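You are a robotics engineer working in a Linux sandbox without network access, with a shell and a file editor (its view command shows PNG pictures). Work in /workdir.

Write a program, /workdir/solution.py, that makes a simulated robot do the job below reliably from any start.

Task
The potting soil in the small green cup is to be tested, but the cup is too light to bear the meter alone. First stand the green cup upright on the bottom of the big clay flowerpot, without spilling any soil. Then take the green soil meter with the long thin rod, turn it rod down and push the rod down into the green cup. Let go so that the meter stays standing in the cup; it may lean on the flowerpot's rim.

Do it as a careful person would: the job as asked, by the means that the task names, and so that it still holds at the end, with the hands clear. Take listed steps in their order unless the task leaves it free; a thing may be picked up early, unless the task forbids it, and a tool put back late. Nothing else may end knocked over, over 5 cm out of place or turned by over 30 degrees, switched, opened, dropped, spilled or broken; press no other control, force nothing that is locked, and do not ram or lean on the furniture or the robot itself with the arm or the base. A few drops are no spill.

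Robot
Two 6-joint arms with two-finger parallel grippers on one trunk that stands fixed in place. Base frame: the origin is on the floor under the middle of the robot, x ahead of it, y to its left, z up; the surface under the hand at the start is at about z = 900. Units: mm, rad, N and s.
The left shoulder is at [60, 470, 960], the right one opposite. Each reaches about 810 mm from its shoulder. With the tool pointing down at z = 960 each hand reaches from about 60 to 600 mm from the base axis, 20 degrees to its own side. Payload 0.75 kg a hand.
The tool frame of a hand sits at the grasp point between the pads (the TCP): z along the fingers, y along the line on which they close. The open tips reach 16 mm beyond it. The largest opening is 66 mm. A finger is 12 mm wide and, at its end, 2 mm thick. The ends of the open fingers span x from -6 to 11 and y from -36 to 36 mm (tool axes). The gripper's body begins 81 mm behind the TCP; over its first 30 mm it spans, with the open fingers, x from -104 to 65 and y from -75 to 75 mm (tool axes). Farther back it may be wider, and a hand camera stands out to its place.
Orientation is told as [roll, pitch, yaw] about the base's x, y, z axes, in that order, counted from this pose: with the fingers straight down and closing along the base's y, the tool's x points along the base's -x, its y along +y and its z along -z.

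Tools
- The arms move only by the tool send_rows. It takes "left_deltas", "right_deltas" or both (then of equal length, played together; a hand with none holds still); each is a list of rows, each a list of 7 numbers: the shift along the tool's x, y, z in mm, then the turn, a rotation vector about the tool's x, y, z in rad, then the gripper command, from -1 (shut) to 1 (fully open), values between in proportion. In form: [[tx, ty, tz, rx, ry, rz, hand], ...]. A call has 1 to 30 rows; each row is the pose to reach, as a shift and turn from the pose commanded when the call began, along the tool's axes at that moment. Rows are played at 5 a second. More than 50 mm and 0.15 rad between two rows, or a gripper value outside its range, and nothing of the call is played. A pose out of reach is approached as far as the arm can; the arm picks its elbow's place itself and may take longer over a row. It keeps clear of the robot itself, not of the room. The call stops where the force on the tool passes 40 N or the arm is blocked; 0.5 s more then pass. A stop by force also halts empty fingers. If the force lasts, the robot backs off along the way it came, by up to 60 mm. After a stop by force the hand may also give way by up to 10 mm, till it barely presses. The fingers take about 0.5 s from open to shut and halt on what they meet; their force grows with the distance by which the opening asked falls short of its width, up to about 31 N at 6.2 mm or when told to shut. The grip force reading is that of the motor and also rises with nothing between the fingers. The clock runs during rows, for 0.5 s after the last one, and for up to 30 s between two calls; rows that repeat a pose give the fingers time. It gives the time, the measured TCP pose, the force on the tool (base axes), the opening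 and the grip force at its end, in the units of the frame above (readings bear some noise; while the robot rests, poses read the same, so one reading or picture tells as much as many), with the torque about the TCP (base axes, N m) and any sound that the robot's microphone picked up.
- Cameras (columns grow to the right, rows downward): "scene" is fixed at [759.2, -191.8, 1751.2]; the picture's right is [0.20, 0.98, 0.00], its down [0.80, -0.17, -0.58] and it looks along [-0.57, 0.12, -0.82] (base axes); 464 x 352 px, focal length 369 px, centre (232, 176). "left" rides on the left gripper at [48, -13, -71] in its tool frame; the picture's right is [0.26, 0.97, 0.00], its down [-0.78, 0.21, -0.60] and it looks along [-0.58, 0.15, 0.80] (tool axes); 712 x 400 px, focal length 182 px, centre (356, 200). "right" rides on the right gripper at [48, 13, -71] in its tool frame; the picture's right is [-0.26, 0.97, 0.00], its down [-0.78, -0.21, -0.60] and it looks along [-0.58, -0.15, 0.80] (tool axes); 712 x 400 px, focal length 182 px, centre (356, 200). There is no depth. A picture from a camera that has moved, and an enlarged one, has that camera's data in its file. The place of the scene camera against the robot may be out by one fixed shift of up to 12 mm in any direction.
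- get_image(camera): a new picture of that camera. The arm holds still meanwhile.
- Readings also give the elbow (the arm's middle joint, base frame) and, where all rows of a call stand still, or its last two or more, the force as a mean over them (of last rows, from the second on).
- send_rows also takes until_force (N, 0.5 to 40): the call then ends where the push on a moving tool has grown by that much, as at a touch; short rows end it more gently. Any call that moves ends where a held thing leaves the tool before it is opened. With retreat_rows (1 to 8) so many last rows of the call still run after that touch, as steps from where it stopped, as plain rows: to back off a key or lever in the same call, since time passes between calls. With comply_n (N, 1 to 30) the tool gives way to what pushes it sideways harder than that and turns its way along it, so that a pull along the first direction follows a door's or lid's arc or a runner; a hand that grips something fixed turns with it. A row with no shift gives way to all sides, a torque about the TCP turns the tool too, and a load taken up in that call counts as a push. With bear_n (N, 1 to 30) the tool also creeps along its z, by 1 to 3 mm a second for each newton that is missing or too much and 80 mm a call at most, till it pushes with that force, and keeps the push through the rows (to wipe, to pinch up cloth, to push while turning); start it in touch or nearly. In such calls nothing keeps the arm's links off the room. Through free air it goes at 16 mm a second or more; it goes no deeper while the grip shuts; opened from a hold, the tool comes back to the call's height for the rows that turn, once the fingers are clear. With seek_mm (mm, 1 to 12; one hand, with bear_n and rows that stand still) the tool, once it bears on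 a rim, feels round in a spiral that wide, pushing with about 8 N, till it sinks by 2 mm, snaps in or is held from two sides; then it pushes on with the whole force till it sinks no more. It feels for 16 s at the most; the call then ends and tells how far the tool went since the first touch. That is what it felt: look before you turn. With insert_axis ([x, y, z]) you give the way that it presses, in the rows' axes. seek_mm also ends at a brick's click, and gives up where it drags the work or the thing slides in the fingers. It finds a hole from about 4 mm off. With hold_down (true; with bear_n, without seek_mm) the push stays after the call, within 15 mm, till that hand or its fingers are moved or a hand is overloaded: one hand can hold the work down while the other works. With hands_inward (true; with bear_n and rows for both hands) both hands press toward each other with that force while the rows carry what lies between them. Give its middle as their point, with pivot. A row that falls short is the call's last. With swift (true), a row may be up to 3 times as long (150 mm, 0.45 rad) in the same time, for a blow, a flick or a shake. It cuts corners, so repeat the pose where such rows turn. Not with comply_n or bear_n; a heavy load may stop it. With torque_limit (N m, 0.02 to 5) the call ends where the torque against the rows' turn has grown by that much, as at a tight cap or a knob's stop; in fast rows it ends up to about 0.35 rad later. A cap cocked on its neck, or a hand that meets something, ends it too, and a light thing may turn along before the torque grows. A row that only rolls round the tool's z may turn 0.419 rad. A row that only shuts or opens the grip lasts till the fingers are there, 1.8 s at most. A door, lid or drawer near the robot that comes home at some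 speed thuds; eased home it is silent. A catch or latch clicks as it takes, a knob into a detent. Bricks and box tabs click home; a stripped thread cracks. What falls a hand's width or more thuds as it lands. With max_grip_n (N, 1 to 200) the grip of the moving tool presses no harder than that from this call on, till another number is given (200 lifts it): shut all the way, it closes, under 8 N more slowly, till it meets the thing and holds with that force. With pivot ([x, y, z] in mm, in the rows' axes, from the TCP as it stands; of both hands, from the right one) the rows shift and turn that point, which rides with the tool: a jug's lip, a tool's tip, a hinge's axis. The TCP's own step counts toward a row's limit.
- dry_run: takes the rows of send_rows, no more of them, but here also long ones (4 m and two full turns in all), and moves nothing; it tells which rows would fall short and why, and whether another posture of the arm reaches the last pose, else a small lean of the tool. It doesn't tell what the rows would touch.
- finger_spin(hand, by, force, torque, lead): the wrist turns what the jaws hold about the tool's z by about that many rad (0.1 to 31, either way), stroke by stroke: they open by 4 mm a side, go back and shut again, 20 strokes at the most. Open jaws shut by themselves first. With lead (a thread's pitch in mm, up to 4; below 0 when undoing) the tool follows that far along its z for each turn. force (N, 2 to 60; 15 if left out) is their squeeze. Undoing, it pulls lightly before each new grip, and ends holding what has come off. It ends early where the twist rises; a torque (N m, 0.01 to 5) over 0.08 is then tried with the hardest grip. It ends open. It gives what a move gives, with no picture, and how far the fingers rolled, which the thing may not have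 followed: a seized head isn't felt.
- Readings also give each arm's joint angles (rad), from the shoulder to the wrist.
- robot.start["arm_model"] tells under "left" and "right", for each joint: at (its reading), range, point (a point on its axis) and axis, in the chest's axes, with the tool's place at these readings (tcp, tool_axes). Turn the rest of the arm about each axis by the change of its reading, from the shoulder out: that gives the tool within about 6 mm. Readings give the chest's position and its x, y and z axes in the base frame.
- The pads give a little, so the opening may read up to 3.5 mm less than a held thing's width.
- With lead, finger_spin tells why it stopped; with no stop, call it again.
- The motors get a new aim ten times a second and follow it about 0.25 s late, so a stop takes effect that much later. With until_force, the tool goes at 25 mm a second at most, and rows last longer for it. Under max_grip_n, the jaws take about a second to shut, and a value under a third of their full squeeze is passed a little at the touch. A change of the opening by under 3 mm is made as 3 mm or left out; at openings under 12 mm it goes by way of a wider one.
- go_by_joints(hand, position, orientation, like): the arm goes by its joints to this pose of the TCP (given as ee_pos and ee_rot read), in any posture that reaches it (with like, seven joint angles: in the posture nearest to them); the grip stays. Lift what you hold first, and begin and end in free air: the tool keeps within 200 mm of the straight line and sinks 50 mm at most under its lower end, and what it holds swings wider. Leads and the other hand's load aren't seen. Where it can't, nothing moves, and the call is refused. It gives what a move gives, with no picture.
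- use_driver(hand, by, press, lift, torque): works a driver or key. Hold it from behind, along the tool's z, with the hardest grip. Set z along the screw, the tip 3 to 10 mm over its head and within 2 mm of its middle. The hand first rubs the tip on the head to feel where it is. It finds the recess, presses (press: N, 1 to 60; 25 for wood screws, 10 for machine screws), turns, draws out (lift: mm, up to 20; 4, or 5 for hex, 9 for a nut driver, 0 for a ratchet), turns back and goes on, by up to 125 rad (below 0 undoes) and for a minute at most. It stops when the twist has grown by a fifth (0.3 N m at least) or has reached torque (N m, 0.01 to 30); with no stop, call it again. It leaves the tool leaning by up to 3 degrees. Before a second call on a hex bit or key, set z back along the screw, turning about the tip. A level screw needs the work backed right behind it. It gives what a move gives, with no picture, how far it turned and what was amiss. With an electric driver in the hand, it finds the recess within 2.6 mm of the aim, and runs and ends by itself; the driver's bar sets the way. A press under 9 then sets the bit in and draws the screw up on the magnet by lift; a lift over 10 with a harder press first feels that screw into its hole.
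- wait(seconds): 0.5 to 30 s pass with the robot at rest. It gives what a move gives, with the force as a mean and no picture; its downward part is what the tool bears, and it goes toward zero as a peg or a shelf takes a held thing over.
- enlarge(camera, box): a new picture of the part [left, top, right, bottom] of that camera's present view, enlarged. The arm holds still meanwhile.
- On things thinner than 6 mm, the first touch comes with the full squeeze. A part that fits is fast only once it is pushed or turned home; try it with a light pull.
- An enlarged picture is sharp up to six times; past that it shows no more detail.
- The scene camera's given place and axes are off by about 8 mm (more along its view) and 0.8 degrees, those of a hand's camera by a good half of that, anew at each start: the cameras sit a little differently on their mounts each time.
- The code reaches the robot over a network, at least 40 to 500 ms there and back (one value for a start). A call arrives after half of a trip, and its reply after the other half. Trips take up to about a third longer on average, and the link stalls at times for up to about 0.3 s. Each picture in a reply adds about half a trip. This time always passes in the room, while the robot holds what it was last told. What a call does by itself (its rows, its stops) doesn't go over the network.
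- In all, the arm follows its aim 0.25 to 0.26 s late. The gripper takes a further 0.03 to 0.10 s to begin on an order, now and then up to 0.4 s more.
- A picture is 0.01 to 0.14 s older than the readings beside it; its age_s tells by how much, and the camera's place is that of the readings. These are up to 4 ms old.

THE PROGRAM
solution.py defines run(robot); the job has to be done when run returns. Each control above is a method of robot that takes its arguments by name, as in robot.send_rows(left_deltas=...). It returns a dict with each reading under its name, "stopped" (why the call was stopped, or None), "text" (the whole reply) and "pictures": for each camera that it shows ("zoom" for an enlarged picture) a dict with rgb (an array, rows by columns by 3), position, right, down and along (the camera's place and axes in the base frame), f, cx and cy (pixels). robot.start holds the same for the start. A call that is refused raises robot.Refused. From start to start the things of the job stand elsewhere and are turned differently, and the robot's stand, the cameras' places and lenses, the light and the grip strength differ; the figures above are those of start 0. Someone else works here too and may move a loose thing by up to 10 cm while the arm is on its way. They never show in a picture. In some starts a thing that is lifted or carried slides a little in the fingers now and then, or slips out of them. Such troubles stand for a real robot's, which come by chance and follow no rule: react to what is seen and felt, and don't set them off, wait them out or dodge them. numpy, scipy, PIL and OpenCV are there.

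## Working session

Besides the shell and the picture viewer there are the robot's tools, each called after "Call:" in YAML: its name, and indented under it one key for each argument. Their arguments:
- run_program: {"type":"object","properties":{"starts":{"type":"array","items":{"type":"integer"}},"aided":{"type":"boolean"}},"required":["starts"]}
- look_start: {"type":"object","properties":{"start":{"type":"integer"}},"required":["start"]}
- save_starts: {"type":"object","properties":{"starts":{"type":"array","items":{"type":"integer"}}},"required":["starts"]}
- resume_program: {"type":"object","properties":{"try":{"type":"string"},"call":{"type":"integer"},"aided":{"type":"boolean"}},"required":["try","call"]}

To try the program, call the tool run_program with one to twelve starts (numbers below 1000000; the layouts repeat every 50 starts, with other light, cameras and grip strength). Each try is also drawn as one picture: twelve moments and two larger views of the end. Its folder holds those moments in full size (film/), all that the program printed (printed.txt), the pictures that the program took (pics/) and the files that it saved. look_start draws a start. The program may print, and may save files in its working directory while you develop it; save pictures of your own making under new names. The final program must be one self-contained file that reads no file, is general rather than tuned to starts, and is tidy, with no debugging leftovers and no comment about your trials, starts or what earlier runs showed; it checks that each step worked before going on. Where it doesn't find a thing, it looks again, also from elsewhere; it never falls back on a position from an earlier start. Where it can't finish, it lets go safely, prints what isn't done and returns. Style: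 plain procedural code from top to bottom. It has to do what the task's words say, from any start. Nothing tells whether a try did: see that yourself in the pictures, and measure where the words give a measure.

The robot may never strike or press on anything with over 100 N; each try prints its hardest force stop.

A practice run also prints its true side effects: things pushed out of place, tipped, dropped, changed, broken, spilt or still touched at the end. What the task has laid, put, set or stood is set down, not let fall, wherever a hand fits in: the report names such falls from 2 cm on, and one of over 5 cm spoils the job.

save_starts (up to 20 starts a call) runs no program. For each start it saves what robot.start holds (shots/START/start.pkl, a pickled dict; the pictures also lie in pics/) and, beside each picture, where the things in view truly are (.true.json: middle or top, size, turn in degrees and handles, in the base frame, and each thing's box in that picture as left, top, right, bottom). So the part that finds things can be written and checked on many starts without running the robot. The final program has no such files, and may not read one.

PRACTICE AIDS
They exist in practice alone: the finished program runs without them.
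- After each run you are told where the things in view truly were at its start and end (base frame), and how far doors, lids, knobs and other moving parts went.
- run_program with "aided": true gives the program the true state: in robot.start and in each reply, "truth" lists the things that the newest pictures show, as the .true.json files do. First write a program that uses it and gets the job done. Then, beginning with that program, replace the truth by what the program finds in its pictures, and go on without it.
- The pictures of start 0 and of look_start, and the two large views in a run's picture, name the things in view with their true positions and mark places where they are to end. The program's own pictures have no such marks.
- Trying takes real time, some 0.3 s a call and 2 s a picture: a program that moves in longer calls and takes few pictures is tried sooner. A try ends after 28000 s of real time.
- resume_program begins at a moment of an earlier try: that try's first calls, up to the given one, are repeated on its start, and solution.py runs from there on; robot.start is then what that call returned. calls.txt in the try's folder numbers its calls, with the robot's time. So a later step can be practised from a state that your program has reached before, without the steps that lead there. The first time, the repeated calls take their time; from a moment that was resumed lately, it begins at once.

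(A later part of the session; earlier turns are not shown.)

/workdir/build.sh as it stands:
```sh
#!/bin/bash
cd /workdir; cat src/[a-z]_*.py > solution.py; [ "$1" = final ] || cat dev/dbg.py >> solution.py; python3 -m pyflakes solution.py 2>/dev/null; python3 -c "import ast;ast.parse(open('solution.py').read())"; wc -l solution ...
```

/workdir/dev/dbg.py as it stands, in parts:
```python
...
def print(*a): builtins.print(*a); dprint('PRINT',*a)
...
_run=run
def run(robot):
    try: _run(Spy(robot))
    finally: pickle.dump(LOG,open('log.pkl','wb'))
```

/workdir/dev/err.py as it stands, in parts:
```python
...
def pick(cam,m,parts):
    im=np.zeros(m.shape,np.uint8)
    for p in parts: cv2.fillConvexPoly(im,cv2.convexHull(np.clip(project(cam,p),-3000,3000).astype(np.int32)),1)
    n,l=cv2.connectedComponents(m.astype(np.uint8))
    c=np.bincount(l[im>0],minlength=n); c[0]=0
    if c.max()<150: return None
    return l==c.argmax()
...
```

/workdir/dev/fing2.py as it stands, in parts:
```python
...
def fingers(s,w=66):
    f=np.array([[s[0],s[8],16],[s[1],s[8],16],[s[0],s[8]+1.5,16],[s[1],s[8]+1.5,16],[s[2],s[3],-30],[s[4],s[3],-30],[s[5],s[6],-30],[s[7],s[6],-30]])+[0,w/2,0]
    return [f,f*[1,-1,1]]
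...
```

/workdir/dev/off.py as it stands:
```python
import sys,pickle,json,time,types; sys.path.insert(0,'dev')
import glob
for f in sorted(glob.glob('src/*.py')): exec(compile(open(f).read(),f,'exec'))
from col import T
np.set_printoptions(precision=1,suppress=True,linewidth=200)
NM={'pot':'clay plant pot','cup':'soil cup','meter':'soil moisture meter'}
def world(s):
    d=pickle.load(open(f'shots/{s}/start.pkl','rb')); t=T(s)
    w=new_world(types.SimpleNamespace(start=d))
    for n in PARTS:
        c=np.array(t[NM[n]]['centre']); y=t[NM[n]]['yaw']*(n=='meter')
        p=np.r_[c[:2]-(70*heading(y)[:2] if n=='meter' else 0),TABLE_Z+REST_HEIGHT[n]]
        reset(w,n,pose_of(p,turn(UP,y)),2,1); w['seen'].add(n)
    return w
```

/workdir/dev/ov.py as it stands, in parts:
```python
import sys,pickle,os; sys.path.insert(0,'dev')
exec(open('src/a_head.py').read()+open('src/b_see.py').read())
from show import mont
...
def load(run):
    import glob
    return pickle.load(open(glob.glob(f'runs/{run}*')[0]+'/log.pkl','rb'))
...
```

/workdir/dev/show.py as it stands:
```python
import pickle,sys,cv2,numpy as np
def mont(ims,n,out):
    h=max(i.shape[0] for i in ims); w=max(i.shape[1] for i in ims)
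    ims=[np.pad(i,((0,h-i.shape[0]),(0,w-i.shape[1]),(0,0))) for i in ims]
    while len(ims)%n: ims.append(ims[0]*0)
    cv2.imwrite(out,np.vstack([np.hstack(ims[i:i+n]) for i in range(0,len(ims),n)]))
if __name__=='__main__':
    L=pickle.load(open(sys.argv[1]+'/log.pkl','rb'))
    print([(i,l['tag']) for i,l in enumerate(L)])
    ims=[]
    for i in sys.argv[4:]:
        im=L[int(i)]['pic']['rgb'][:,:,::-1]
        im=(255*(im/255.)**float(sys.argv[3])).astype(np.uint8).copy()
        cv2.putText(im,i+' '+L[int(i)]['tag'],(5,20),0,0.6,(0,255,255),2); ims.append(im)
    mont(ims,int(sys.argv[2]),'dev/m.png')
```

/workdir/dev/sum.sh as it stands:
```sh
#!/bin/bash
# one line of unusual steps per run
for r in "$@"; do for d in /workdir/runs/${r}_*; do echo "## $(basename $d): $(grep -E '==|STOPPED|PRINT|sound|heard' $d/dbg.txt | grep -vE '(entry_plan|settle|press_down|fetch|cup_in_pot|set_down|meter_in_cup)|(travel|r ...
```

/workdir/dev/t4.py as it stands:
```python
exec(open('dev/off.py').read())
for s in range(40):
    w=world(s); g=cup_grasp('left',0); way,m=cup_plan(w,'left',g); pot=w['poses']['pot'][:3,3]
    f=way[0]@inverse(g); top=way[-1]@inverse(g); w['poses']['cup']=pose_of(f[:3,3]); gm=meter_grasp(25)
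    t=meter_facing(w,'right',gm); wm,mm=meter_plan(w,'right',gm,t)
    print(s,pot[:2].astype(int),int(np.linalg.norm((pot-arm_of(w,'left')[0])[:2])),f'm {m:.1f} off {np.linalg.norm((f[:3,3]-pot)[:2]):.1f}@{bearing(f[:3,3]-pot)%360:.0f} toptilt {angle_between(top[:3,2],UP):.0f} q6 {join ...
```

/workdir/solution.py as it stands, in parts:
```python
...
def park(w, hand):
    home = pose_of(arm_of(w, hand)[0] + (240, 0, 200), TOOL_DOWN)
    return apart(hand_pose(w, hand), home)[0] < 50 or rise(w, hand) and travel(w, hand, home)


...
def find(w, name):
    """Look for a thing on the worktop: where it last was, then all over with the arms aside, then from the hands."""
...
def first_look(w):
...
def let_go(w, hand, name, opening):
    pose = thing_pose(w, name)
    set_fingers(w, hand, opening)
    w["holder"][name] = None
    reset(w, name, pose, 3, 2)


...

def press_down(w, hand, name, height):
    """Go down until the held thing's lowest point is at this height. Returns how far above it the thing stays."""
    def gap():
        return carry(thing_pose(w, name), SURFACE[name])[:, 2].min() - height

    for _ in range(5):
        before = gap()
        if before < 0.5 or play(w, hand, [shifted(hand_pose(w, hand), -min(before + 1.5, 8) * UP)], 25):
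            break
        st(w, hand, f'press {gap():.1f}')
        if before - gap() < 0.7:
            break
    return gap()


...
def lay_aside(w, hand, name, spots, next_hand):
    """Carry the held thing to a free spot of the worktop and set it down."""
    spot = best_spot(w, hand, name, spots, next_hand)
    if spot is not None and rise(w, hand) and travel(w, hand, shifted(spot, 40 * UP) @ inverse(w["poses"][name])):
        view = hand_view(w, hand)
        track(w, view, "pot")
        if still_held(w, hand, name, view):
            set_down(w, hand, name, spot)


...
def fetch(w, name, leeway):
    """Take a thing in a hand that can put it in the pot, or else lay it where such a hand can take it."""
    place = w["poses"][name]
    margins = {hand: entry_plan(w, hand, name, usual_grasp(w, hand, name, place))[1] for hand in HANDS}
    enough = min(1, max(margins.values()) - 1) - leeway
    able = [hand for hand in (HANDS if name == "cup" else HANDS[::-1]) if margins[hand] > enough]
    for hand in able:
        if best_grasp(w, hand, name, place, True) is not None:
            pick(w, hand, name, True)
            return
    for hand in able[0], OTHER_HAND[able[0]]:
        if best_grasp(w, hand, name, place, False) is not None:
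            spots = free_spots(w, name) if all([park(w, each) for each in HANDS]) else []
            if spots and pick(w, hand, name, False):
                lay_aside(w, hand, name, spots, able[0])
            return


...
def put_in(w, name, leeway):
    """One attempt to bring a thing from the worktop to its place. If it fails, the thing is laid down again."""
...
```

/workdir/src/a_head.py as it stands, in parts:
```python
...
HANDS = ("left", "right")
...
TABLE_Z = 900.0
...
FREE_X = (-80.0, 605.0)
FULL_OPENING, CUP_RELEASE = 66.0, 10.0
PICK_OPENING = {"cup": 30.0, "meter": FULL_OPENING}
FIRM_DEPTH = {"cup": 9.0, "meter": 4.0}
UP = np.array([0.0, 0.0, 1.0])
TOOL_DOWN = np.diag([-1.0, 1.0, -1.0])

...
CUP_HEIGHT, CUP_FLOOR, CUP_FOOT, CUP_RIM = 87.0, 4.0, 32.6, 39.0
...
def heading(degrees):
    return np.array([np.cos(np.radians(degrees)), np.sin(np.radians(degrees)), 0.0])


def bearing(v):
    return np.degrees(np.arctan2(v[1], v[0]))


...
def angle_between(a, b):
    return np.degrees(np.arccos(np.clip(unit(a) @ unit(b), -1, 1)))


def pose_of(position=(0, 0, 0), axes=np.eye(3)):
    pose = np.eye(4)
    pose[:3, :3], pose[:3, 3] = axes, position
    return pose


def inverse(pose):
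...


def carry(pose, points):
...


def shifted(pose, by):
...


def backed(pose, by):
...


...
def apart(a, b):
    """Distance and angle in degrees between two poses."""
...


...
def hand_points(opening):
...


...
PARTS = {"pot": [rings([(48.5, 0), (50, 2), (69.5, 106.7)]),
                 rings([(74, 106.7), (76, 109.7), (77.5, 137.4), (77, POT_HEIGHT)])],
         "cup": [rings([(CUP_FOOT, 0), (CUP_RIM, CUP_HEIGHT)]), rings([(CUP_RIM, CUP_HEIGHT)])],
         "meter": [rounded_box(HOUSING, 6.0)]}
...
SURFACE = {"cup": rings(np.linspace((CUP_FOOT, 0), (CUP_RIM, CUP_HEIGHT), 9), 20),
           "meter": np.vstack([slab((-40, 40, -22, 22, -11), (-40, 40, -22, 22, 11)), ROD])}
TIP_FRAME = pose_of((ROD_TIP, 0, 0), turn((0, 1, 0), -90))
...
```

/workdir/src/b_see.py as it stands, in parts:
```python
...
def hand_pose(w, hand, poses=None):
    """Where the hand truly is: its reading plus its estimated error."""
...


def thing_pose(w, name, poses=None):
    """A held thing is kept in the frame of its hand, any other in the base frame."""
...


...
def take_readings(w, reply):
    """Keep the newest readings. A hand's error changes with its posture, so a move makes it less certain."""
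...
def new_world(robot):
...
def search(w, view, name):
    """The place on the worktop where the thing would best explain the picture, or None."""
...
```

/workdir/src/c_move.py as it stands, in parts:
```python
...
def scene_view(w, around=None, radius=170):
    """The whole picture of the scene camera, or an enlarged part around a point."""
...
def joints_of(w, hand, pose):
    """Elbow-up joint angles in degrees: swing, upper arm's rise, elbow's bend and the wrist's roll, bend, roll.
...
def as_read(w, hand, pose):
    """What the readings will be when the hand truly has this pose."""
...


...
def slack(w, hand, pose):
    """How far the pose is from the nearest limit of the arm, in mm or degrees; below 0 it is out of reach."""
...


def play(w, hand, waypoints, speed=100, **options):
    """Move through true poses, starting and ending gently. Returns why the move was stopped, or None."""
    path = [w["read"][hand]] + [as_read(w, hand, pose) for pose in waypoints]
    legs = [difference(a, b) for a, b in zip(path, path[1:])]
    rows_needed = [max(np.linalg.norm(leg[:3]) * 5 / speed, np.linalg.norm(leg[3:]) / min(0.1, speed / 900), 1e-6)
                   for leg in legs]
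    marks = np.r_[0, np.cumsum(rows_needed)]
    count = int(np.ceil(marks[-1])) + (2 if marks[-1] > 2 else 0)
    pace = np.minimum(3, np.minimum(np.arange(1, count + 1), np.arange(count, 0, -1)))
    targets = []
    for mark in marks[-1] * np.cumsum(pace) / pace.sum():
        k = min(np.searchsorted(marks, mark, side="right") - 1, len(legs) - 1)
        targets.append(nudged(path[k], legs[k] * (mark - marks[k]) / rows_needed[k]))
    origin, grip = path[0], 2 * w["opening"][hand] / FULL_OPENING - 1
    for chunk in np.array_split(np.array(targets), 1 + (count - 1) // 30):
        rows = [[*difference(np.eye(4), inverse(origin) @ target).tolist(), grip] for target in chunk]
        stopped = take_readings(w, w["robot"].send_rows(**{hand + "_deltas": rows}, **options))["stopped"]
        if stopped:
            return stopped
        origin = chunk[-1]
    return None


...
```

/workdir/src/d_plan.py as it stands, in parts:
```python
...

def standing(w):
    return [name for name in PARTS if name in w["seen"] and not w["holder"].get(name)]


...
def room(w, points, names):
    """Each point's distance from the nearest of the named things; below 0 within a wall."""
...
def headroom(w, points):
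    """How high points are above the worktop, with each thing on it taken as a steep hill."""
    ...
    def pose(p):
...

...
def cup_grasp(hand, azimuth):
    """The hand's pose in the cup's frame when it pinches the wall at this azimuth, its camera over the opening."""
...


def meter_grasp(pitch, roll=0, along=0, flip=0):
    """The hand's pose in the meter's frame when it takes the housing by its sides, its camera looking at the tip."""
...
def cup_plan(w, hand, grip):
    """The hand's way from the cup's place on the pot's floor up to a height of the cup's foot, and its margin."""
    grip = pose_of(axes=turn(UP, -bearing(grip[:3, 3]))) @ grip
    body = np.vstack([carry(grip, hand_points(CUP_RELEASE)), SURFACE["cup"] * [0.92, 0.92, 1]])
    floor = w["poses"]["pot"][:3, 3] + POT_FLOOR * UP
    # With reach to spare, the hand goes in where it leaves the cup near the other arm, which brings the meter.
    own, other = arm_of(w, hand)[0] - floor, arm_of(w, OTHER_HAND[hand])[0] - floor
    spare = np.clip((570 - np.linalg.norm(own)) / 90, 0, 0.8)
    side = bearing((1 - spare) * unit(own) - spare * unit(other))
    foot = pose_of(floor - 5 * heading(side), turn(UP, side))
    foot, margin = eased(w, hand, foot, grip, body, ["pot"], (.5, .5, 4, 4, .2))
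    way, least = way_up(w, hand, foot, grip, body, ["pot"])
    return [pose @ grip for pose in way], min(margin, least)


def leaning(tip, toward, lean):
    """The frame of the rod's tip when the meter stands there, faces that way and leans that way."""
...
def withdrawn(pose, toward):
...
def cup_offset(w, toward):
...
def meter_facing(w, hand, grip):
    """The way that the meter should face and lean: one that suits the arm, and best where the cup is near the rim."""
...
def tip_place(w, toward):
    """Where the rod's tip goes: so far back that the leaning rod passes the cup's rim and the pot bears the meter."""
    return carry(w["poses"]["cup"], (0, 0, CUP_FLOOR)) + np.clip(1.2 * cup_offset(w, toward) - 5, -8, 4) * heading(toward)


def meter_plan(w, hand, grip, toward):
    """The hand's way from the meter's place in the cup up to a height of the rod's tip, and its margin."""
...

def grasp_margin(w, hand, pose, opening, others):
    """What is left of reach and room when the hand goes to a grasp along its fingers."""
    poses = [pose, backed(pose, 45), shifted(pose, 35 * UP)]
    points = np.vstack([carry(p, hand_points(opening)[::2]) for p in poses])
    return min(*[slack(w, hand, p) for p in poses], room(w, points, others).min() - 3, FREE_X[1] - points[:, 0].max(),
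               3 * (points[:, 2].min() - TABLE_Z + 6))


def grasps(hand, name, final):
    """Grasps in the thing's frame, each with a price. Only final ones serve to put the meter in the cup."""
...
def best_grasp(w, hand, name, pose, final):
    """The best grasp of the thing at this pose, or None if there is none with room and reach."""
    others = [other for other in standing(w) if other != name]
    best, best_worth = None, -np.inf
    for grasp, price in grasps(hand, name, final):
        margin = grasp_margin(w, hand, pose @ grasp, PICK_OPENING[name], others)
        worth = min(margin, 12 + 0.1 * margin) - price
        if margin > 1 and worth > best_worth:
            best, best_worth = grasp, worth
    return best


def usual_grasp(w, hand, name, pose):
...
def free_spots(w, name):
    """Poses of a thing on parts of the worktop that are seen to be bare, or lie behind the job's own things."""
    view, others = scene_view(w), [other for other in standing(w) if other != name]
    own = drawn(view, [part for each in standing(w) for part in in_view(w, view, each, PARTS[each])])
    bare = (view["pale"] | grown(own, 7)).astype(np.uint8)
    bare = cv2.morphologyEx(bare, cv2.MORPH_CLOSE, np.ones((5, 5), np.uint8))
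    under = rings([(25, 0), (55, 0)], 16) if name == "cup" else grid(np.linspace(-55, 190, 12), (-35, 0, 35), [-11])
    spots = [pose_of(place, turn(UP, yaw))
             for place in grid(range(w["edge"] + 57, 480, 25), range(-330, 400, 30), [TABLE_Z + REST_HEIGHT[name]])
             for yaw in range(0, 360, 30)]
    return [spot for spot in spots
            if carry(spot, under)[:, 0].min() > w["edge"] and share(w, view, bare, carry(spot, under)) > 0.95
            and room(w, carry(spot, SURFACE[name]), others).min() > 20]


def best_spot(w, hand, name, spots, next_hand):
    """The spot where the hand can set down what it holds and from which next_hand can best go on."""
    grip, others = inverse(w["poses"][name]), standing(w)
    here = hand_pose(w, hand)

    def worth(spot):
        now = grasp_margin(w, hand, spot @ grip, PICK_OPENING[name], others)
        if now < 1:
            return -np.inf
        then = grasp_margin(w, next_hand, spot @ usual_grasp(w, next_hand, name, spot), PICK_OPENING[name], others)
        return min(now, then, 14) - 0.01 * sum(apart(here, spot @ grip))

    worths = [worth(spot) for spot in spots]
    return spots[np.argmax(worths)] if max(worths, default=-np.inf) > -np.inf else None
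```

```bash
cd /workdir && cat > dev/t7.py <<'EOF'
exec(open('dev/off.py').read())
import ov,re
L=ov.load(sys.argv[1]); l=[l for l in L if l['n']==int(sys.argv[2])][0]
s=int(re.search(r'start(\d+)',sys.argv[1])[1])%50
w=dict(l['after']); w['robot']=types.SimpleNamespace(start=pickle.load(open(f'shots/{s}/start.pkl','rb')))
h='left'; g=cup_grasp(h,0); way,m=cup_plan(w,h,g); pot=w['poses']['pot'][:3,3]; print(m)
for p in way:
    f=p@inverse(g); print('    ',f[:3,3]-pot,f'tilt {angle_between(f[:3,2],UP):.1f} slack {slack(w,h,p):.1f} room {room(w,carry(p,hand_points(10)),["pot"]).min():.1f} {room(w,carry(f,SURFACE["cup"]),["pot"]).min():.1f}',joints_of(w,h,as_read(w,h,p))[0])
EOF
python3 dev/t7.py 013_start14 4; python3 dev/t7.py 013_start14 93
```

```text
-3.7219956996877954
     [ 6.2 -4.2  8. ] tilt 1.3 slack 38.7 room -3.7 4.9 [-54.8  49.7  50.8  -4.8  83.9 -76.2]
     [ 1.2 -0.3 18. ] tilt 6.6 slack 28.0 room 11.2 12.1 [-56.7  44.7  39.6  -1.7  95.  -78.5]
     [ 0.4  0.7 28.5] tilt 7.5 slack 24.1 room 15.2 14.1 [-56.9  43.4  35.2  -1.4  98.9 -78.7]
     [ 0.2  0.7 39.5] tilt 6.7 slack 23.3 room 18.0 17.3 [-56.9  44.2  34.5  -1.5  99.6 -78.8]
     [ 0.1  0.2 51.1] tilt 5.6 slack 23.1 room 20.7 19.8 [-56.9  45.3  34.4  -1.6  99.7 -78.8]
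     [ 0.  -0.3 63.3] tilt 4.4 slack 22.9 room 23.7 21.6 [-56.9  46.5  34.3  -1.6  99.7 -78.9]
     [-0.2 -0.8 76. ] tilt 3.3 slack 22.8 room 26.8 23.5 [-56.9  47.8  34.2  -1.7  99.7 -79. ]
     [-0.6 -1.1 89.4] tilt 2.4 slack 22.7 room 30.4 25.5 [-56.9  49.2  34.1  -1.7  99.6 -79.2]
     [ -1.2  -1.2 103.5] tilt 2.4 slack 22.6 room 36.6 27.6 [-57.   50.6  34.1  -1.8  99.5 -79.3]
     [ -2.1  -0.9 118.3] tilt 3.3 slack 22.5 room 46.0 32.0 [-57.   52.1  34.   -1.8  99.5 -79.5]
     [ -3.2  -0.2 133.8] tilt 4.7 slack 22.3 room 57.6 32.4 [-57.1  53.7  33.9  -1.8  99.4 -79.7]
     [ -4.7   0.9 150.1] tilt 6.3 slack 22.2 room 70.7 33.1 [-57.1  55.3  33.8  -1.8  99.3 -79.8]
     [ -6.5   2.6 167.2] tilt 8.1 slack 22.1 room 85.0 37.9 [-57.2  57.1  33.7  -1.9  99.2 -80. ]
3.153351592544288
     [ 2.2 -8.3  8. ] tilt 1.7 slack 36.5 room 3.2 3.9 [-57.5  47.9  47.2  -0.7  86.5 -83.7]
     [ 0.2 -1.1 18. ] tilt 6.4 slack 26.1 room 11.6 11.9 [-57.8  43.3  36.8   0.3  96.9 -84. ]
     [-0.   0.  28.5] tilt 6.8 slack 21.7 room 14.4 14.4 [-57.9  42.6  33.5   0.6  99.9 -84.1]
     [-0.   0.1 39.5] tilt 5.8 slack 21.6 room 16.7 17.7 [-57.9  43.8  33.5   0.6 100.  -84.1]
     [ 0.  -0.2 51.1] tilt 4.5 slack 22.4 room 19.2 19.5 [-57.9  45.3  33.9   0.6  99.6 -84.2]
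     [-0.  -0.6 63.3] tilt 3.2 slack 22.7 room 22.1 21.3 [-57.9  46.6  34.1   0.6  99.4 -84.2]
     [-0.2 -0.9 76. ] tilt 2.1 slack 22.7 room 25.4 23.4 [-57.9  48.   34.2   0.6  99.3 -84.2]
     [-0.6 -0.9 89.4] tilt 1.5 slack 22.7 room 28.9 25.7 [-58.   49.4  34.1   0.6  99.2 -84.3]
     [ -1.2  -0.7 103.5] tilt 2.3 slack 22.6 room 35.0 27.9 [-58.   50.8  34.1   0.6  99.2 -84.4]
     [ -2.   -0.1 118.3] tilt 3.6 slack 22.5 room 44.5 32.1 [-58.   52.3  34.    0.6  99.1 -84.4]
     [ -3.    0.9 133.8] tilt 5.2 slack 22.4 room 56.2 32.2 [-58.1  53.9  34.    0.6  99.1 -84.5]
     [ -4.4   2.4 150.1] tilt 6.9 slack 22.3 room 69.5 32.8 [-58.1  55.5  33.9   0.6  99.  -84.6]
     [ -6.1   4.4 167.2] tilt 8.8 slack 22.1 room 84.0 37.2 [-58.2  57.3  33.8   0.7  99.  -84.6]
```

```bash
cd /workdir && cat >> dev/t7.py <<'EOF'
P=hand_points(10); r=room(w,carry(way[0],P),['pot'])
for k in np.argsort(r)[:8]:
    q=carry(way[0],P[k])-pot; print(P[k],q,np.hypot(*q[:2]).round(1),r[k].round(1))
EOF
python3 dev/t7.py 013_start14 4 | tail -8; python3 dev/t7.py 013_start14 93 | tail -8
```

```text
[-28.  31. -52.] [ 13.8  72.2 139.1] 73.5 -3.7
[-28.  31. -52.] [ 13.8  72.2 139.1] 73.5 -3.7
[-24.7  29.3 -44.7] [ 11.2  69.2 131.8] 70.1 -1.6
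[-19.9  31.  -52. ] [  6.1  69.4 139.2] 69.6 -0.4
[-28.   24.7 -52. ] [ 16.   66.3 139.3] 68.2 1.0
[-21.3  27.7 -37.3] [  8.7  66.2 124.6] 66.8 1.2
[-11.7  31.  -52. ] [ -1.5  66.5 139.3] 66.5 2.7
[-18.  26. -30.] [  6.1  63.2 117.4] 63.5 3.8
[-28.  31. -52.] [  4.8  66.1 140.4] 66.3 3.2
[-28.  31. -52.] [  4.8  66.1 140.4] 66.3 3.2
[ 29.  31. -52.] [-47.6  43.7 140.2] 64.7 4.8
[ 29.  31. -52.] [-47.6  43.7 140.2] 64.7 4.8
[-24.7  29.3 -44.7] [  2.5  63.1 133.1] 63.1 5.6
[-19.9  31.  -52. ] [ -2.7  62.9 140.4] 62.9 6.5
[-24.   31.5 -57. ] [  0.9  65.1 145.4] 65.1 6.9
[ 25.7  29.3 -44.7] [-43.8  43.3 132.9] 61.6 7.2
```

```bash
cd /workdir && dev/sum.sh 011 012 013 | grep -A1 '##' | grep -v '^--' | cut -c1-210 | awk 'NR%2==1{split($0,a,":"); n=a[1]} NR%2==0{print n, $0}' | cut -c1-190; grep -l 'stand_cup right' runs/01[0-3]*/dbg.txt; grep -l 'stand_meter left' runs/01[0-3]*/dbg.txt; python3 dev/t4.py
```

```text
## 011_start13    lean 19 tip [330.1 139.5 914. ] cup room 4.65  [ 339.4  104.5 1017.3] tilt 19.5 true [342.0, 102.0, 1016.0] t110 tip [328.6 139.5 913.6] |  [329.7 144.8 951.2] tilt 0.1 tru
## 011_start15      [ 410.1 -276.1  911. ] tilt 90.0 true [412.0, -271.0, 911.0] t0 tip [ 381.6 -382.4  911. ] |  [315.7 180.4 946.4] tilt 0.4 true [318.0, 186.0, 943.0] t1 inhand [  6.8 -30
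## 011_start21    lean 19 tip [330.6 117.2 914.7] cup room 4.41  [ 346.5   84.5 1018. ] tilt 20.2 true [354.0, 83.0, 1016.0] t111 tip [331.  119.2 914.7] |  [330.  121.6 951.5] tilt 0.4 true
## 011_start22    lean 24 tip [478.1 210.4 911.5] cup room 6.61  [ 456.3  174.8 1006.8] tilt 29.5 true [467.0, 173.0, 1007.0] t121 tip [483.8 221.4 911.1] |  [476.  202.6 952.1] tilt 0.5 tru
## 011_start23    lean 20 tip [399.9 130.5 911.6] cup room 4.92  [ 401.9   95.8 1013.2] tilt 23.3 true [409.0, 88.0, 1013.0] t114 tip [393.9 138.7 912.2] |  [399.7 131.7 951.8] tilt 0.5 true
## 011_start7    lean 19 tip [415.6 -18.2 912.9] cup room 3.39  [ 419.1  -58.3 1016.9] tilt 19.8 true [421.0, -60.0, 1016.0] t112 tip [418.1 -21.  913.4] |  [411.5 -13.4 951.4] tilt 0.0 true
## 012_start15    lean 26 tip [457.9 -25.2 913.1] cup room 4.44  [ 461.7  -68.7 1007. ] tilt 31.2 true [470.0, -60.0, 1006.0] t121 tip [449.9 -12.9 912.9] |  [459.2 -33.1 951.4] tilt 0.1 tru
## 012_start18    lean 19 tip [344.   56.5 913.2] cup room 4.00  [ 356.5   18.8 1016.5] tilt 22.0 true [359.0, 14.0, 1016.0] t112 tip [348.9  59.2 914.5] |  [349.5  56.6 951.4] tilt 0.2 true
## 012_start22    lean 20 tip [471.5 201.5 912.3] cup room 3.46  [ 459.9  168.2 1008.1] tilt 26.6 true [467.0, 167.0, 1010.0] t117 tip [475.7 214.9 909.8] |  [473.7 201.5 952.3] tilt 0.6 tru
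## 012_start32    lean 18 tip [383.6 105.2 914.3] cup room 5.49  [ 396.4   75.9 1014.5] tilt 25.1 true [398.0, 72.0, 1012.0] t115 tip [384.5 121.  914.9] |  [382.  107.8 950.7] tilt 0.1 true
## 012_start36    lean 18 tip [308.3  95.  912.3] cup room 5.67  [ 311.9   57.5 1016.6] tilt 21.0 true [317.0, 53.0, 1016.0] t112 tip [312.4  96.9 913.9] |  [310.1  98.8 951. ] tilt 0.1 true
## 012_start7    lean 25 tip [411.9  -6.5 914.1] cup room 5.91  [ 427.2  -52.4 1007.7] tilt 28.5 true [431.0, -47.0, 1008.0] t119 tip [415.6  -1.3 911. ] |  [412.1 -16.1 951.2] tilt 0.1 true
## 013_start10    lean 18 tip [399.1  52.7 914.1] cup room 5.59  [ 406.1   19.5 1014.4] tilt 22.3 true [411.0, 19.0, 1014.0] t112 tip [404.4  61.3 912.7] |  [399.4  53.8 951.1] tilt 0.1 true
## 013_start11    lean 19 tip [348.9 -21.9 914.4] cup room 4.68  [ 356.5  -61.9 1016. ] tilt 21.3 true [361.0, -70.0, 1016.0] t112 tip [349.8 -22.4 913.6] |  [347.2 -20.7 951.6] tilt 0.3 tru
## 013_start12    lean 20 tip [305.8  30.1 914.8] cup room 3.34  [ 311.5  -10.  1017.5] tilt 20.9 true [311.0, -15.0, 1016.0] t111 tip [305.1  28.6 914.7] |  [301.   32.5 952.3] tilt 0.7 tru
## 013_start14    lean 18 tip [349.9   2.9 912.3] cup room 5.53  [ 356.4  -34.5 1017.6] tilt 21.7 true [361.0, -34.0, 1016.0] t111 tip [350.8   5.8 915.4] |  [350.6   2.6 950.3] tilt 0.1 tru
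## 013_start16    lean 18 tip [387.2  63.7 914. ] cup room 5.41  [ 394.8   29.8 1016.9] tilt 20.8 true [394.0, 30.0, 1016.0] t111 tip [387.6  68.1 914. ] |  [386.4  66.6 951. ] tilt 0.2 true
## 013_start17    lean 19 tip [344.4   9.  912.7] cup room 6.88  [ 354.5  -25.8 1012.5] tilt 24.3 true [353.0, -32.0, 1012.0] t114 tip [344.9  18.3 912.2] |  [350.9   9.8 951.1] tilt 0.1 tru
## 013_start19    lean 18 tip [331.9 155.5 914.2] cup room 5.56  [ 337.8  123.2 1017.5] tilt 21.7 true [340.0, 115.0, 1016.0] t110 tip [328.  162.6 915.2] |  [334.5 162.9 951.1] tilt 0.1 tru
## 013_start20    lean 18 tip [338.3  33.1 914.5] cup room 5.58  [ 345.8   -0.2 1016.9] tilt 20.2 true [344.0, -11.0, 1016.0] t111 tip [339.   37.1 913.6] |  [337.6  33.2 951. ] tilt 0.1 tru
## 013_start24    lean 19 tip [329.7  36.3 913.8] cup room 4.77  [ 340.4    0.4 1015.2] tilt 19.0 true [337.0, -2.0, 1016.0] t111 tip [339.6  36.1 911.2] |  [327.3  40.  951.6] tilt 0.1 true
## 013_start39    lean 19 tip [432.6  13.8 913.1] cup room 6.58  [ 431.3  -22.4 1012.7] tilt 23.3 true [429.0, -25.0, 1013.0] t114 tip [432.7  21.1 911.7] |  [431.6  14.6 951.3] tilt 0.1 tru
## 013_start8    lean 19 tip [331.4  28.6 913.8] cup room 4.07  [ 342.    -8.4 1017. ] tilt 20.9 true [342.0, -8.0, 1016.0] t111 tip [335.5  30.4 914.3] |  [334.7  32.4 951.5] tilt 0.2 true 
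runs/012_start15/dbg.txt
runs/012_start7/dbg.txt
0 [350  60] 502 m 3.1 off 8.6@257 toptilt 8 q6 -46 bend 35| face 280 along 7.9 m 18 slack 44
1 [337  86] 473 m 3.1 off 8.6@254 toptilt 7 q6 -42 bend 40| face 280 along 7.7 m 18 slack 41
2 [350 110] 462 m 3.1 off 8.6@254 toptilt 6 q6 -39 bend 42| face 280 along 7.7 m 18 slack 25
3 [350 110] 462 m 3.1 off 8.6@254 toptilt 6 q6 -39 bend 42| face 280 along 7.7 m 18 slack 25
4 [350  10] 543 m 3.0 off 8.4@286 toptilt 10 q6 -80 bend 32| face 280 along 8.4 m 18 slack 49
5 [400  60] 532 m 3.0 off 8.4@282 toptilt 9 q6 -68 bend 32| face 280 along 8.4 m 18 slack 24
6 [405  -5] 587 m 2.1 off 8.7@303 toptilt 16 q6 -95 bend 18| face 272 along 7.5 m 18 slack 46
7 [412 -18] 601 m -1.0 off 11.7@301 toptilt 18 q6 -92 bend 14| face 272 along 10.2 m 17 slack 48
8 [333  40] 509 m 3.1 off 8.5@262 toptilt 8 q6 -54 bend 35| face 280 along 8.1 m 18 slack 45
9 [382 111] 482 m 3.1 off 8.6@253 toptilt 8 q6 -34 bend 38| face 280 along 7.6 m 18 slack 23
10 [400  60] 532 m 3.0 off 8.4@282 toptilt 9 q6 -68 bend 32| face 280 along 8.4 m 18 slack 24
11 [344 -23] 569 m 3.1 off 8.6@299 toptilt 13 q6 -96 bend 19| face 280 along 8.1 m 18 slack 49
12 [301  35] 497 m 3.1 off 8.6@255 toptilt 7 q6 -50 bend 36| face 280 along 7.8 m 18 slack 42
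13 [325 145] 419 m 3.1 off 8.6@257 toptilt 5 q6 -41 bend 51| face 280 along 7.9 m 18 slack 24
14 [350  10] 543 m 3.0 off 8.4@286 toptilt 10 q6 -80 bend 32| face 280 along 8.4 m 18 slack 49
15 [460 -30] 640 m -3.8 off 8.1@290 toptilt 24 q6 -91 bend 16| face 272 along 7.7 m 18 slack 36
16 [382  74] 510 m 3.2 off 8.5@263 toptilt 9 q6 -48 bend 34| face 280 along 8.2 m 18 slack 25
17 [350  10] 543 m 3.0 off 8.4@286 toptilt 10 q6 -80 bend 31| face 280 along 8.4 m 18 slack 49
18 [350  60] 502 m 3.1 off 8.6@257 toptilt 8 q6 -46 bend 35| face 280 along 7.9 m 18 slack 44
19 [336 161] 414 m 3.1 off 8.6@257 toptilt 5 q6 -39 bend 52| face 280 along 7.9 m 18 slack 23
20 [336  34] 515 m 3.2 off 8.5@266 toptilt 8 q6 -59 bend 34| face 280 along 8.3 m 18 slack 45
21 [333 126] 439 m 3.1 off 8.6@256 toptilt 5 q6 -41 bend 47| face 280 along 7.8 m 18 slack 25
22 [478 204] 495 m 3.1 off 8.6@252 toptilt 11 q6 -17 bend 34| face 248 along 8.5 m 16 slack 14
23 [398 127] 481 m 3.1 off 8.6@252 toptilt 8 q6 -31 bend 38| face 272 along 8.1 m 18 slack 23
24 [327  42] 504 m 3.1 off 8.6@259 toptilt 8 q6 -51 bend 35| face 280 along 8.0 m 18 slack 44
25 [373  -8] 571 m 3.1 off 8.6@302 toptilt 13 q6 -96 bend 19| face 280 along 7.9 m 18 slack 48
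26 [400 110] 495 m 3.1 off 8.6@251 toptilt 9 q6 -32 bend 35| face 272 along 8.0 m 18 slack 24
27 [352  16] 539 m 3.0 off 8.4@283 toptilt 10 q6 -77 bend 33| face 280 along 8.4 m 18 slack 49
28 [343  77] 484 m 3.1 off 8.6@253 toptilt 7 q6 -41 bend 38| face 280 along 7.6 m 18 slack 42
29 [415 154] 475 m 3.1 off 8.6@253 toptilt 8 q6 -28 bend 39| face 272 along 8.1 m 18 slack 24
30 [337   8] 538 m 3.0 off 8.4@282 toptilt 9 q6 -77 bend 32| face 280 along 8.4 m 18 slack 48
31 [347 -10] 559 m 3.2 off 8.6@295 toptilt 12 q6 -91 bend 25| face 280 along 8.3 m 18 slack 50
32 [386 109] 486 m 3.1 off 8.6@252 toptilt 8 q6 -34 bend 37| face 280 along 7.6 m 18 slack 23
33 [350  60] 502 m 3.1 off 8.6@257 toptilt 8 q6 -46 bend 35| face 280 along 7.9 m 18 slack 44
34 [350  60] 502 m 3.1 off 8.6@257 toptilt 8 q6 -46 bend 35| face 280 along 7.9 m 18 slack 44
35 [400 110] 495 m 3.1 off 8.6@251 toptilt 9 q6 -32 bend 35| face 272 along 8.0 m 18 slack 24
36 [314 101] 447 m 3.1 off 8.6@256 toptilt 5 q6 -45 bend 45| face 288 along 7.2 m 18 slack 26
37 [350  60] 502 m 3.1 off 8.6@257 toptilt 8 q6 -46 bend 35| face 280 along 7.9 m 18 slack 44
38 [376 -27] 589 m 1.6 off 9.2@300 toptilt 16 q6 -94 bend 18| face 280 along 8.6 m 18 slack 45
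39 [424  16] 581 m 3.1 off 8.6@307 toptilt 15 q6 -96 bend 18| face 272 along 7.0 m 19 slack 43
```

```bash
cd /workdir && sed -i 's/foot = pose_of(floor - 5 \* heading(side), turn(UP, side))/foot = pose_of(floor - 8 * heading(side), turn(UP, side))/' src/d_plan.py && python3 dev/t7.py 013_start14 4 | head -2; cat > dev/t8.py <<'EOF'
exec(open('dev/off.py').read())
for s in (7,15):
    w=world(s); h='right'; g=cup_grasp(h,0); way,m=cup_plan(w,h,g); pot=w['poses']['pot'][:3,3]
    f=way[0]@inverse(g); w['poses']['cup']=pose_of(f[:3,3]); gm=meter_grasp(25)
    print(s,pot,m,'off',np.linalg.norm((f[:3,3]-pot)[:2]),bearing(f[:3,3]-pot),'facing',meter_facing(w,'right',gm))
    grip = inverse(TIP_FRAME) @ gm
    tip, points = carry(w["poses"]["cup"], (0, 0, CUP_FLOOR)), hand_points(FULL_OPENING)
    for toward in range(160,360,8):
        leant = leaning(tip, toward, 22) @ grip
        poses = [leaning(tip, toward, 8) @ grip, leant, withdrawn(leant, toward)]
        print('  ',toward,np.array([slack(w, h, pose) for pose in poses]), headroom(w, carry(poses[-1], points)).min().round(), cup_offset(w,toward).round(1), round(meter_plan(w,h,gm,toward)[1],1))
EOF
python3 dev/t8.py
```

```text
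3.202583806396572
     [ 2.5 -8.5  8. ] tilt 1.6 slack 38.1 room 3.2 3.7 [-56.4  49.1  49.6  -3.5  84.7 -81.8]
7 [412. -18. 900.] 3.2270426384613717 off 8.784656193399282 53.51237374716888 facing 272
   160 [15.4 19.5 -8.6] 85.0 -2.5 21.9
   168 [25.  19.5  9.8] 85.0 -3.6 21.9
   176 [25.5 19.6  9. ] 85.0 -4.7 21.9
   184 [26.5 20.5  8.9] 85.0 -5.7 21.9
   192 [28.2 22.2  9.8] 85.0 -6.6 21.9
   200 [30.7 24.9 12.2] 85.0 -7.3 21.9
   208 [24.1 28.9 16.7] 85.0 -7.9 21.9
   216 [12.7 29.9 20.8] 85.0 -8.4 21.9
   224 [ 1.1 19.3 16.2] 85.0 -8.7 21.9
   232 [-7.8 -7.7 -7.3] 85.0 -8.8 12.0
   240 [ 0.8 18.7 16.1] 85.0 -8.7 21.9
   248 [12.4 29.7 20.6] 85.0 -8.5 21.9
   256 [23.8 35.1 27.7] 85.0 -8.1 21.9
   264 [34.6 41.8 36.8] 85.0 -7.6 21.9
   272 [44.9 50.1 45.3] 85.0 -6.9 21.9
   280 [45.4 44.4 36.8] 65.0 -6.0 21.9
   288 [39.2 37.6 28.9] 30.0 -5.1 21.9
   296 [32.  29.7 21.3] -21.0 -4.1 21.9
   304 [16.1 19.8 -7.5] -67.0 -2.9 21.9
   312 [-13.5 -10.  -53.2] -108.0 -1.8 22.8
   320 [-42.5 -45.5 -96.9] -144.0 -0.5 21.7
   328 [ -70.4  -79.3 -138.2] -173.0 0.7 11.9
   336 [ -96.9 -111.  -176.8] -195.0 1.9 11.6
   344 [-121.4 -140.4 -212.4] -210.0 3.1 -13.0
   352 [-144.  -167.1 -244.6] -217.0 4.2 -65.7
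15 [460. -30. 900.] 0.580751676049772 off 10.314384486683243 52.358144059090996 facing 272
   160 [11.3 19.5 -1.2] 85.0 -3.1 21.9
   168 [30.4 25.  15.1] 85.0 -4.5 21.9
   176 [31.2 25.5 14.8] 85.0 -5.7 21.9
   184 [32.6 26.9 15.4] 85.0 -6.9 21.9
   192 [34.7 29.1 17.2] 85.0 -7.9 21.9
   200 [28.5 32.4 20.8] 85.0 -8.7 21.9
   208 [17.4 32.2 26.6] 85.0 -9.4 21.9
   216 [ 5.9 24.7 21.9] 85.0 -9.9 21.9
   224 [-5.5  5.4 12.2] 85.0 -10.2 16.1
   232 [-5.   6.6 12.5] 85.0 -10.3 16.8
   240 [ 6.5 25.  22.1] 85.0 -10.2 21.9
   248 [18.  32.6 28. ] 85.0 -9.9 21.9
   256 [29.  41.1 36.3] 85.0 -9.4 21.9
   264 [39.6 49.7 46.7] 85.0 -8.8 21.9
   272 [43.9 43.8 42.5] 52.0 -7.9 21.9
   280 [37.7 37.1 34.1] 16.0 -6.9 21.9
   288 [30.2 29.2 26.1] -19.0 -5.8 21.9
   296 [ 9.9 19.  -3.3] -70.0 -4.6 21.9
   304 [-20.  -13.1 -50.2] -116.0 -3.2 21.9
   312 [-49.6 -49.4 -95.4] -157.0 -1.9 21.4
   320 [ -78.3  -84.3 -138.4] -193.0 -0.4 11.9
   328 [-105.7 -117.4 -178.9] -222.0 1.0 7.3
   336 [-131.4 -148.2 -216.4] -244.0 2.4 -24.5
   344 [-155.1 -176.5 -250.7] -259.0 3.8 -82.0
   352 [-176.6 -202.  -281.5] -266.0 5.1 -136.4
```

```bash
cd /workdir && python3 - <<'EOF'
import re
def sub(f,a,b,n=1):
    s=open(f).read(); assert s.count(a)>=1,(f,a); open(f,'w').write(s.replace(a,b) if n==0 else s.replace(a,b,n))
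D='src/d_plan.py'; E='src/e_steps.py'; C='src/c_move.py'; A='src/a_head.py'
sub(D,'''def standing(w):
    return [name for name in PARTS if name in w["seen"] and not w["holder"].get(name)]''','''def standing(w, but=None):
    """The things that have been seen and aren't in a hand."""
    return [name for name in PARTS if name in w["seen"] and name != but and not w["holder"].get(name)]''')
sub(D,'''    others = [other for other in standing(w) if other != name]
    best, best_worth = None, -np.inf
    for grasp, price in grasps(hand, name, final):
        margin = grasp_margin(w, hand, pose @ grasp, PICK_OPENING[name], others)
''','''    best, best_worth = None, -np.inf
    for grasp, price in grasps(hand, name, final):
        margin = grasp_margin(w, hand, name, pose @ grasp)
''')
sub(D,'''def grasp_margin(w, hand, pose, opening, others):
    """What is left of reach and room when the hand goes to a grasp along its fingers."""
    poses = [pose, backed(pose, 45), shifted(pose, 35 * UP)]
    points = np.vstack([carry(p, hand_points(opening)[::2]) for p in poses])
    return min(*[slack(w, hand, p) for p in poses], room(w, points, others).min() - 3, FREE_X[1] - points[:, 0].max(),
               3 * (points[:, 2].min() - TABLE_Z + 6))''','''def grasp_margin(w, hand, name, pose):
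    """What is left of reach and room when the hand goes along its fingers to take a thing with this pose."""
    poses = [pose, backed(pose, 45), shifted(pose, 35 * UP)]
    points = np.vstack([carry(p, hand_points(PICK_OPENING[name])[::2]) for p in poses])
    return min(*[slack(w, hand, p) for p in poses], room(w, points, standing(w, name)).min() - 3,
               FREE_X[1] - points[:, 0].max(), 3 * (points[:, 2].min() - TABLE_Z + 6))''')
sub(D,'''    view, others = scene_view(w), [other for other in standing(w) if other != name]
''','''    view = scene_view(w)
''')
sub(D,'''room(w, carry(spot, SURFACE[name]), others).min() > 20]''','''room(w, carry(spot, SURFACE[name]), standing(w, name)).min() > 20]''')
sub(D,'''def best_spot(w, hand, name, spots, next_hand):
    """The spot where the hand can set down what it holds and from which next_hand can best go on."""
    grip, others = inverse(w["poses"][name]), standing(w)
    here = hand_pose(w, hand)

    def worth(spot):
        now = grasp_margin(w, hand, spot @ grip, PICK_OPENING[name], others)
        if now < 1:
            return -np.inf
        then = grasp_margin(w, next_hand, spot @ usual_grasp(w, next_hand, name, spot), PICK_OPENING[name], others)
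        return min(now, then, 14) - 0.01 * sum(apart(here, spot @ grip))
''','''def best_spot(w, hand, name, grip, spots, next_hand):
    """The spot where the hand, with this grip, can set a thing down and from which next_hand can best go on."""
    def worth(spot):
        now = grasp_margin(w, hand, name, spot @ grip)
        if now < 1:
            return -np.inf
        then = grasp_margin(w, next_hand, name, spot @ usual_grasp(w, next_hand, name, spot))
        return min(now, then, 14) - 0.01 * sum(apart(thing_pose(w, name), spot))
''')
sub(D,'''    return carry(w["poses"]["cup"], (0, 0, CUP_FLOOR)) + np.clip(1.2 * cup_offset(w, toward) - 5, -8, 4) * heading(toward)''',
'''    forward = np.clip(1.2 * cup_offset(w, toward) - 5, -8, 4)
    return carry(w["poses"]["cup"], (0, 0, CUP_FLOOR)) + forward * heading(toward)''')
sub(E,'spot = best_spot(w, hand, name, spots, next_hand)','spot = best_spot(w, hand, name, inverse(w["poses"][name]), spots, next_hand)')
sub(E,'''        if best_grasp(w, hand, name, place, False) is not None:
            spots = free_spots(w, name) if all([park(w, each) for each in HANDS]) else []
            if spots and pick(w, hand, name, False):
                lay_aside(w, hand, name, spots, able[0])
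            return
''','''        grasp = best_grasp(w, hand, name, place, False)
        spots = free_spots(w, name) if grasp is not None and all([park(w, each) for each in HANDS]) else []
        spot = best_spot(w, hand, name, grasp, spots, able[0])
        if spot is not None and (leeway or best_grasp(w, able[0], name, spot, True) is not None):
            if pick(w, hand, name, False):
                lay_aside(w, hand, name, spots, able[0])
            return
''')
sub(E,'''def press_down(w, hand, name, height):
    """Go down until the held thing's lowest point is at this height. Returns how far above it the thing stays."""''','''def press_down(w, hand, name, height, pushes=5):
    """Go down until the held thing's lowest point is at this height. Returns how far above it the thing stays."""''')
sub(E,'''    for _ in range(5):
        before = gap()''','''    for _ in range(pushes):
        before = gap()''')
sub(C,'''        stopped = take_readings(w, w["robot"].send_rows(**{hand + "_deltas": rows}, **options))["stopped"]
        if stopped:
            return stopped
''','''        try:
            stopped = take_readings(w, w["robot"].send_rows(**{hand + "_deltas": rows}))["stopped"]
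        except w["robot"].Refused:
            stopped = "refused"
        if stopped:
            return stopped
''')
sub(C,'def play(w, hand, waypoints, speed=100, **options):','def play(w, hand, waypoints, speed=100):')
s=open(E).read(); s=s[:s.index('def run(robot):')]+'''def clear_hands(w):
    """Set down what is still held, on whatever lies below it, and take both hands away."""
    for name in ("cup", "meter"):
        hand = w["holder"].get(name)
        if hand:
            press_down(w, hand, name, TABLE_Z - 2, 60)
            let_go(w, hand, name, PICK_OPENING[name])
    for hand in HANDS:
        park(w, hand)


def run(robot):
    w = new_world(robot)
    first_look(w)
    find(w, "meter")
    for name, shortfall in (("cup", "the cup isn't in the flowerpot, and the meter isn't in the cup"),
                            ("meter", "the cup is in the flowerpot, but the meter wasn't seen to stand in it")):
        done = any(put_in(w, name, leeway) for leeway in LEEWAYS)
        clear_hands(w)
        if not done:
            print("Not done:", shortfall)
            return
    print("Done: the cup stands in the flowerpot, and the meter stands in the cup")
'''
open(E,'w').write(s)
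sub(A,'''FIRM_DEPTH = {"cup": 9.0, "meter": 4.0}
''','''FIRM_DEPTH = {"cup": 9.0, "meter": 4.0}
LEEWAYS = (0, 0, 0, 0, 0, 6, 6, 6, 6)  # one for each attempt at a step: how much tighter a way into the pot may be
''')
EOF
grep -n 'grasp_margin\|best_spot\|until_force' src/*.py dev/*.py | cut -c1-150; ./build.sh; python3 dev/t4.py | awk '{print $1,$5,$6,$7,$8,$9}' | tr '\n' ';'
```

```text
src/d_plan.py:173:def grasp_margin(w, hand, name, pose):
src/d_plan.py:194:        margin = grasp_margin(w, hand, name, pose @ grasp)
src/d_plan.py:222:def best_spot(w, hand, name, grip, spots, next_hand):
src/d_plan.py:225:        now = grasp_margin(w, hand, name, spot @ grip)
src/d_plan.py:228:        then = grasp_margin(w, next_hand, name, spot @ usual_grasp(w, next_hand, name, spot))
src/e_steps.py:143:    spot = best_spot(w, hand, name, inverse(w["poses"][name]), spots, next_hand)
src/e_steps.py:202:        spot = best_spot(w, hand, name, grasp, spots, able[0])
dev/t3.py:11:    print(x,' '.join('%4d/%-4d'%tuple(grasp_margin(w,h,pose_of((x,y,900))@usual_grasp(w,h,name,pose_of((x,y,900))),30,['pot']) for h in H
1299 solution.py
0 m 3.2 off 8.7@257 toptilt;1 m 3.2 off 8.7@254 toptilt;2 m 3.2 off 8.7@255 toptilt;3 m 3.2 off 8.7@255 toptilt;4 m 3.3 off 8.8@285 toptilt;5 m 3.3 off 8.7@281 toptilt;6 m 2.3 off 9.0@303 toptilt;7 m -1.0 off 11.8@302 toptilt;8 m 3.2 off 8.7@261 toptilt;9 m 3.2 off 8.7@253 toptilt;10 m 3.3 off 8.8@281 toptilt;11 m 3.3 off 8.8@299 toptilt;12 m 3.2 off 8.7@255 toptilt;13 m 3.2 off 8.7@257 toptilt;14 m 3.3 off 8.8@285 toptilt;15 m -3.4 off 4.3@278 toptilt;16 m 3.2 off 8.7@263 toptilt;17 m 3.3 off 8.8@285 toptilt;18 m 3.2 off 8.7@257 toptilt;19 m 3.2 off 8.7@257 toptilt;20 m 3.2 off 8.8@266 toptilt;21 m 3.2 off 8.7@256 toptilt;22 m 3.2 off 8.7@252 toptilt;23 m 3.2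 off 8.7@253 toptilt;24 m 3.2 off 8.7@259 toptilt;25 m 3.2 off 8.8@302 toptilt;26 m 3.2 off 8.7@252 toptilt;27 m 3.3 off 8.8@283 toptilt;28 m 3.2 off 8.7@253 toptilt;29 m 3.2 off 8.7@253 toptilt;30 m 3.3 off 8.7@281 toptilt;31 m 3.3 off 8.8@295 toptilt;32 m 3.2 off 8.7@252 toptilt;33 m 3.2 off 8.7@257 toptilt;34 m 3.2 off 8.7@257 toptilt;35 m 3.2 off 8.7@252 toptilt;36 m 3.2 off 8.7@256 toptilt;37 m 3.2 off 8.7@257 toptilt;38 m 1.8 off 9.3@299 toptilt;39 m 3.2 off 8.8@307 toptilt;
```

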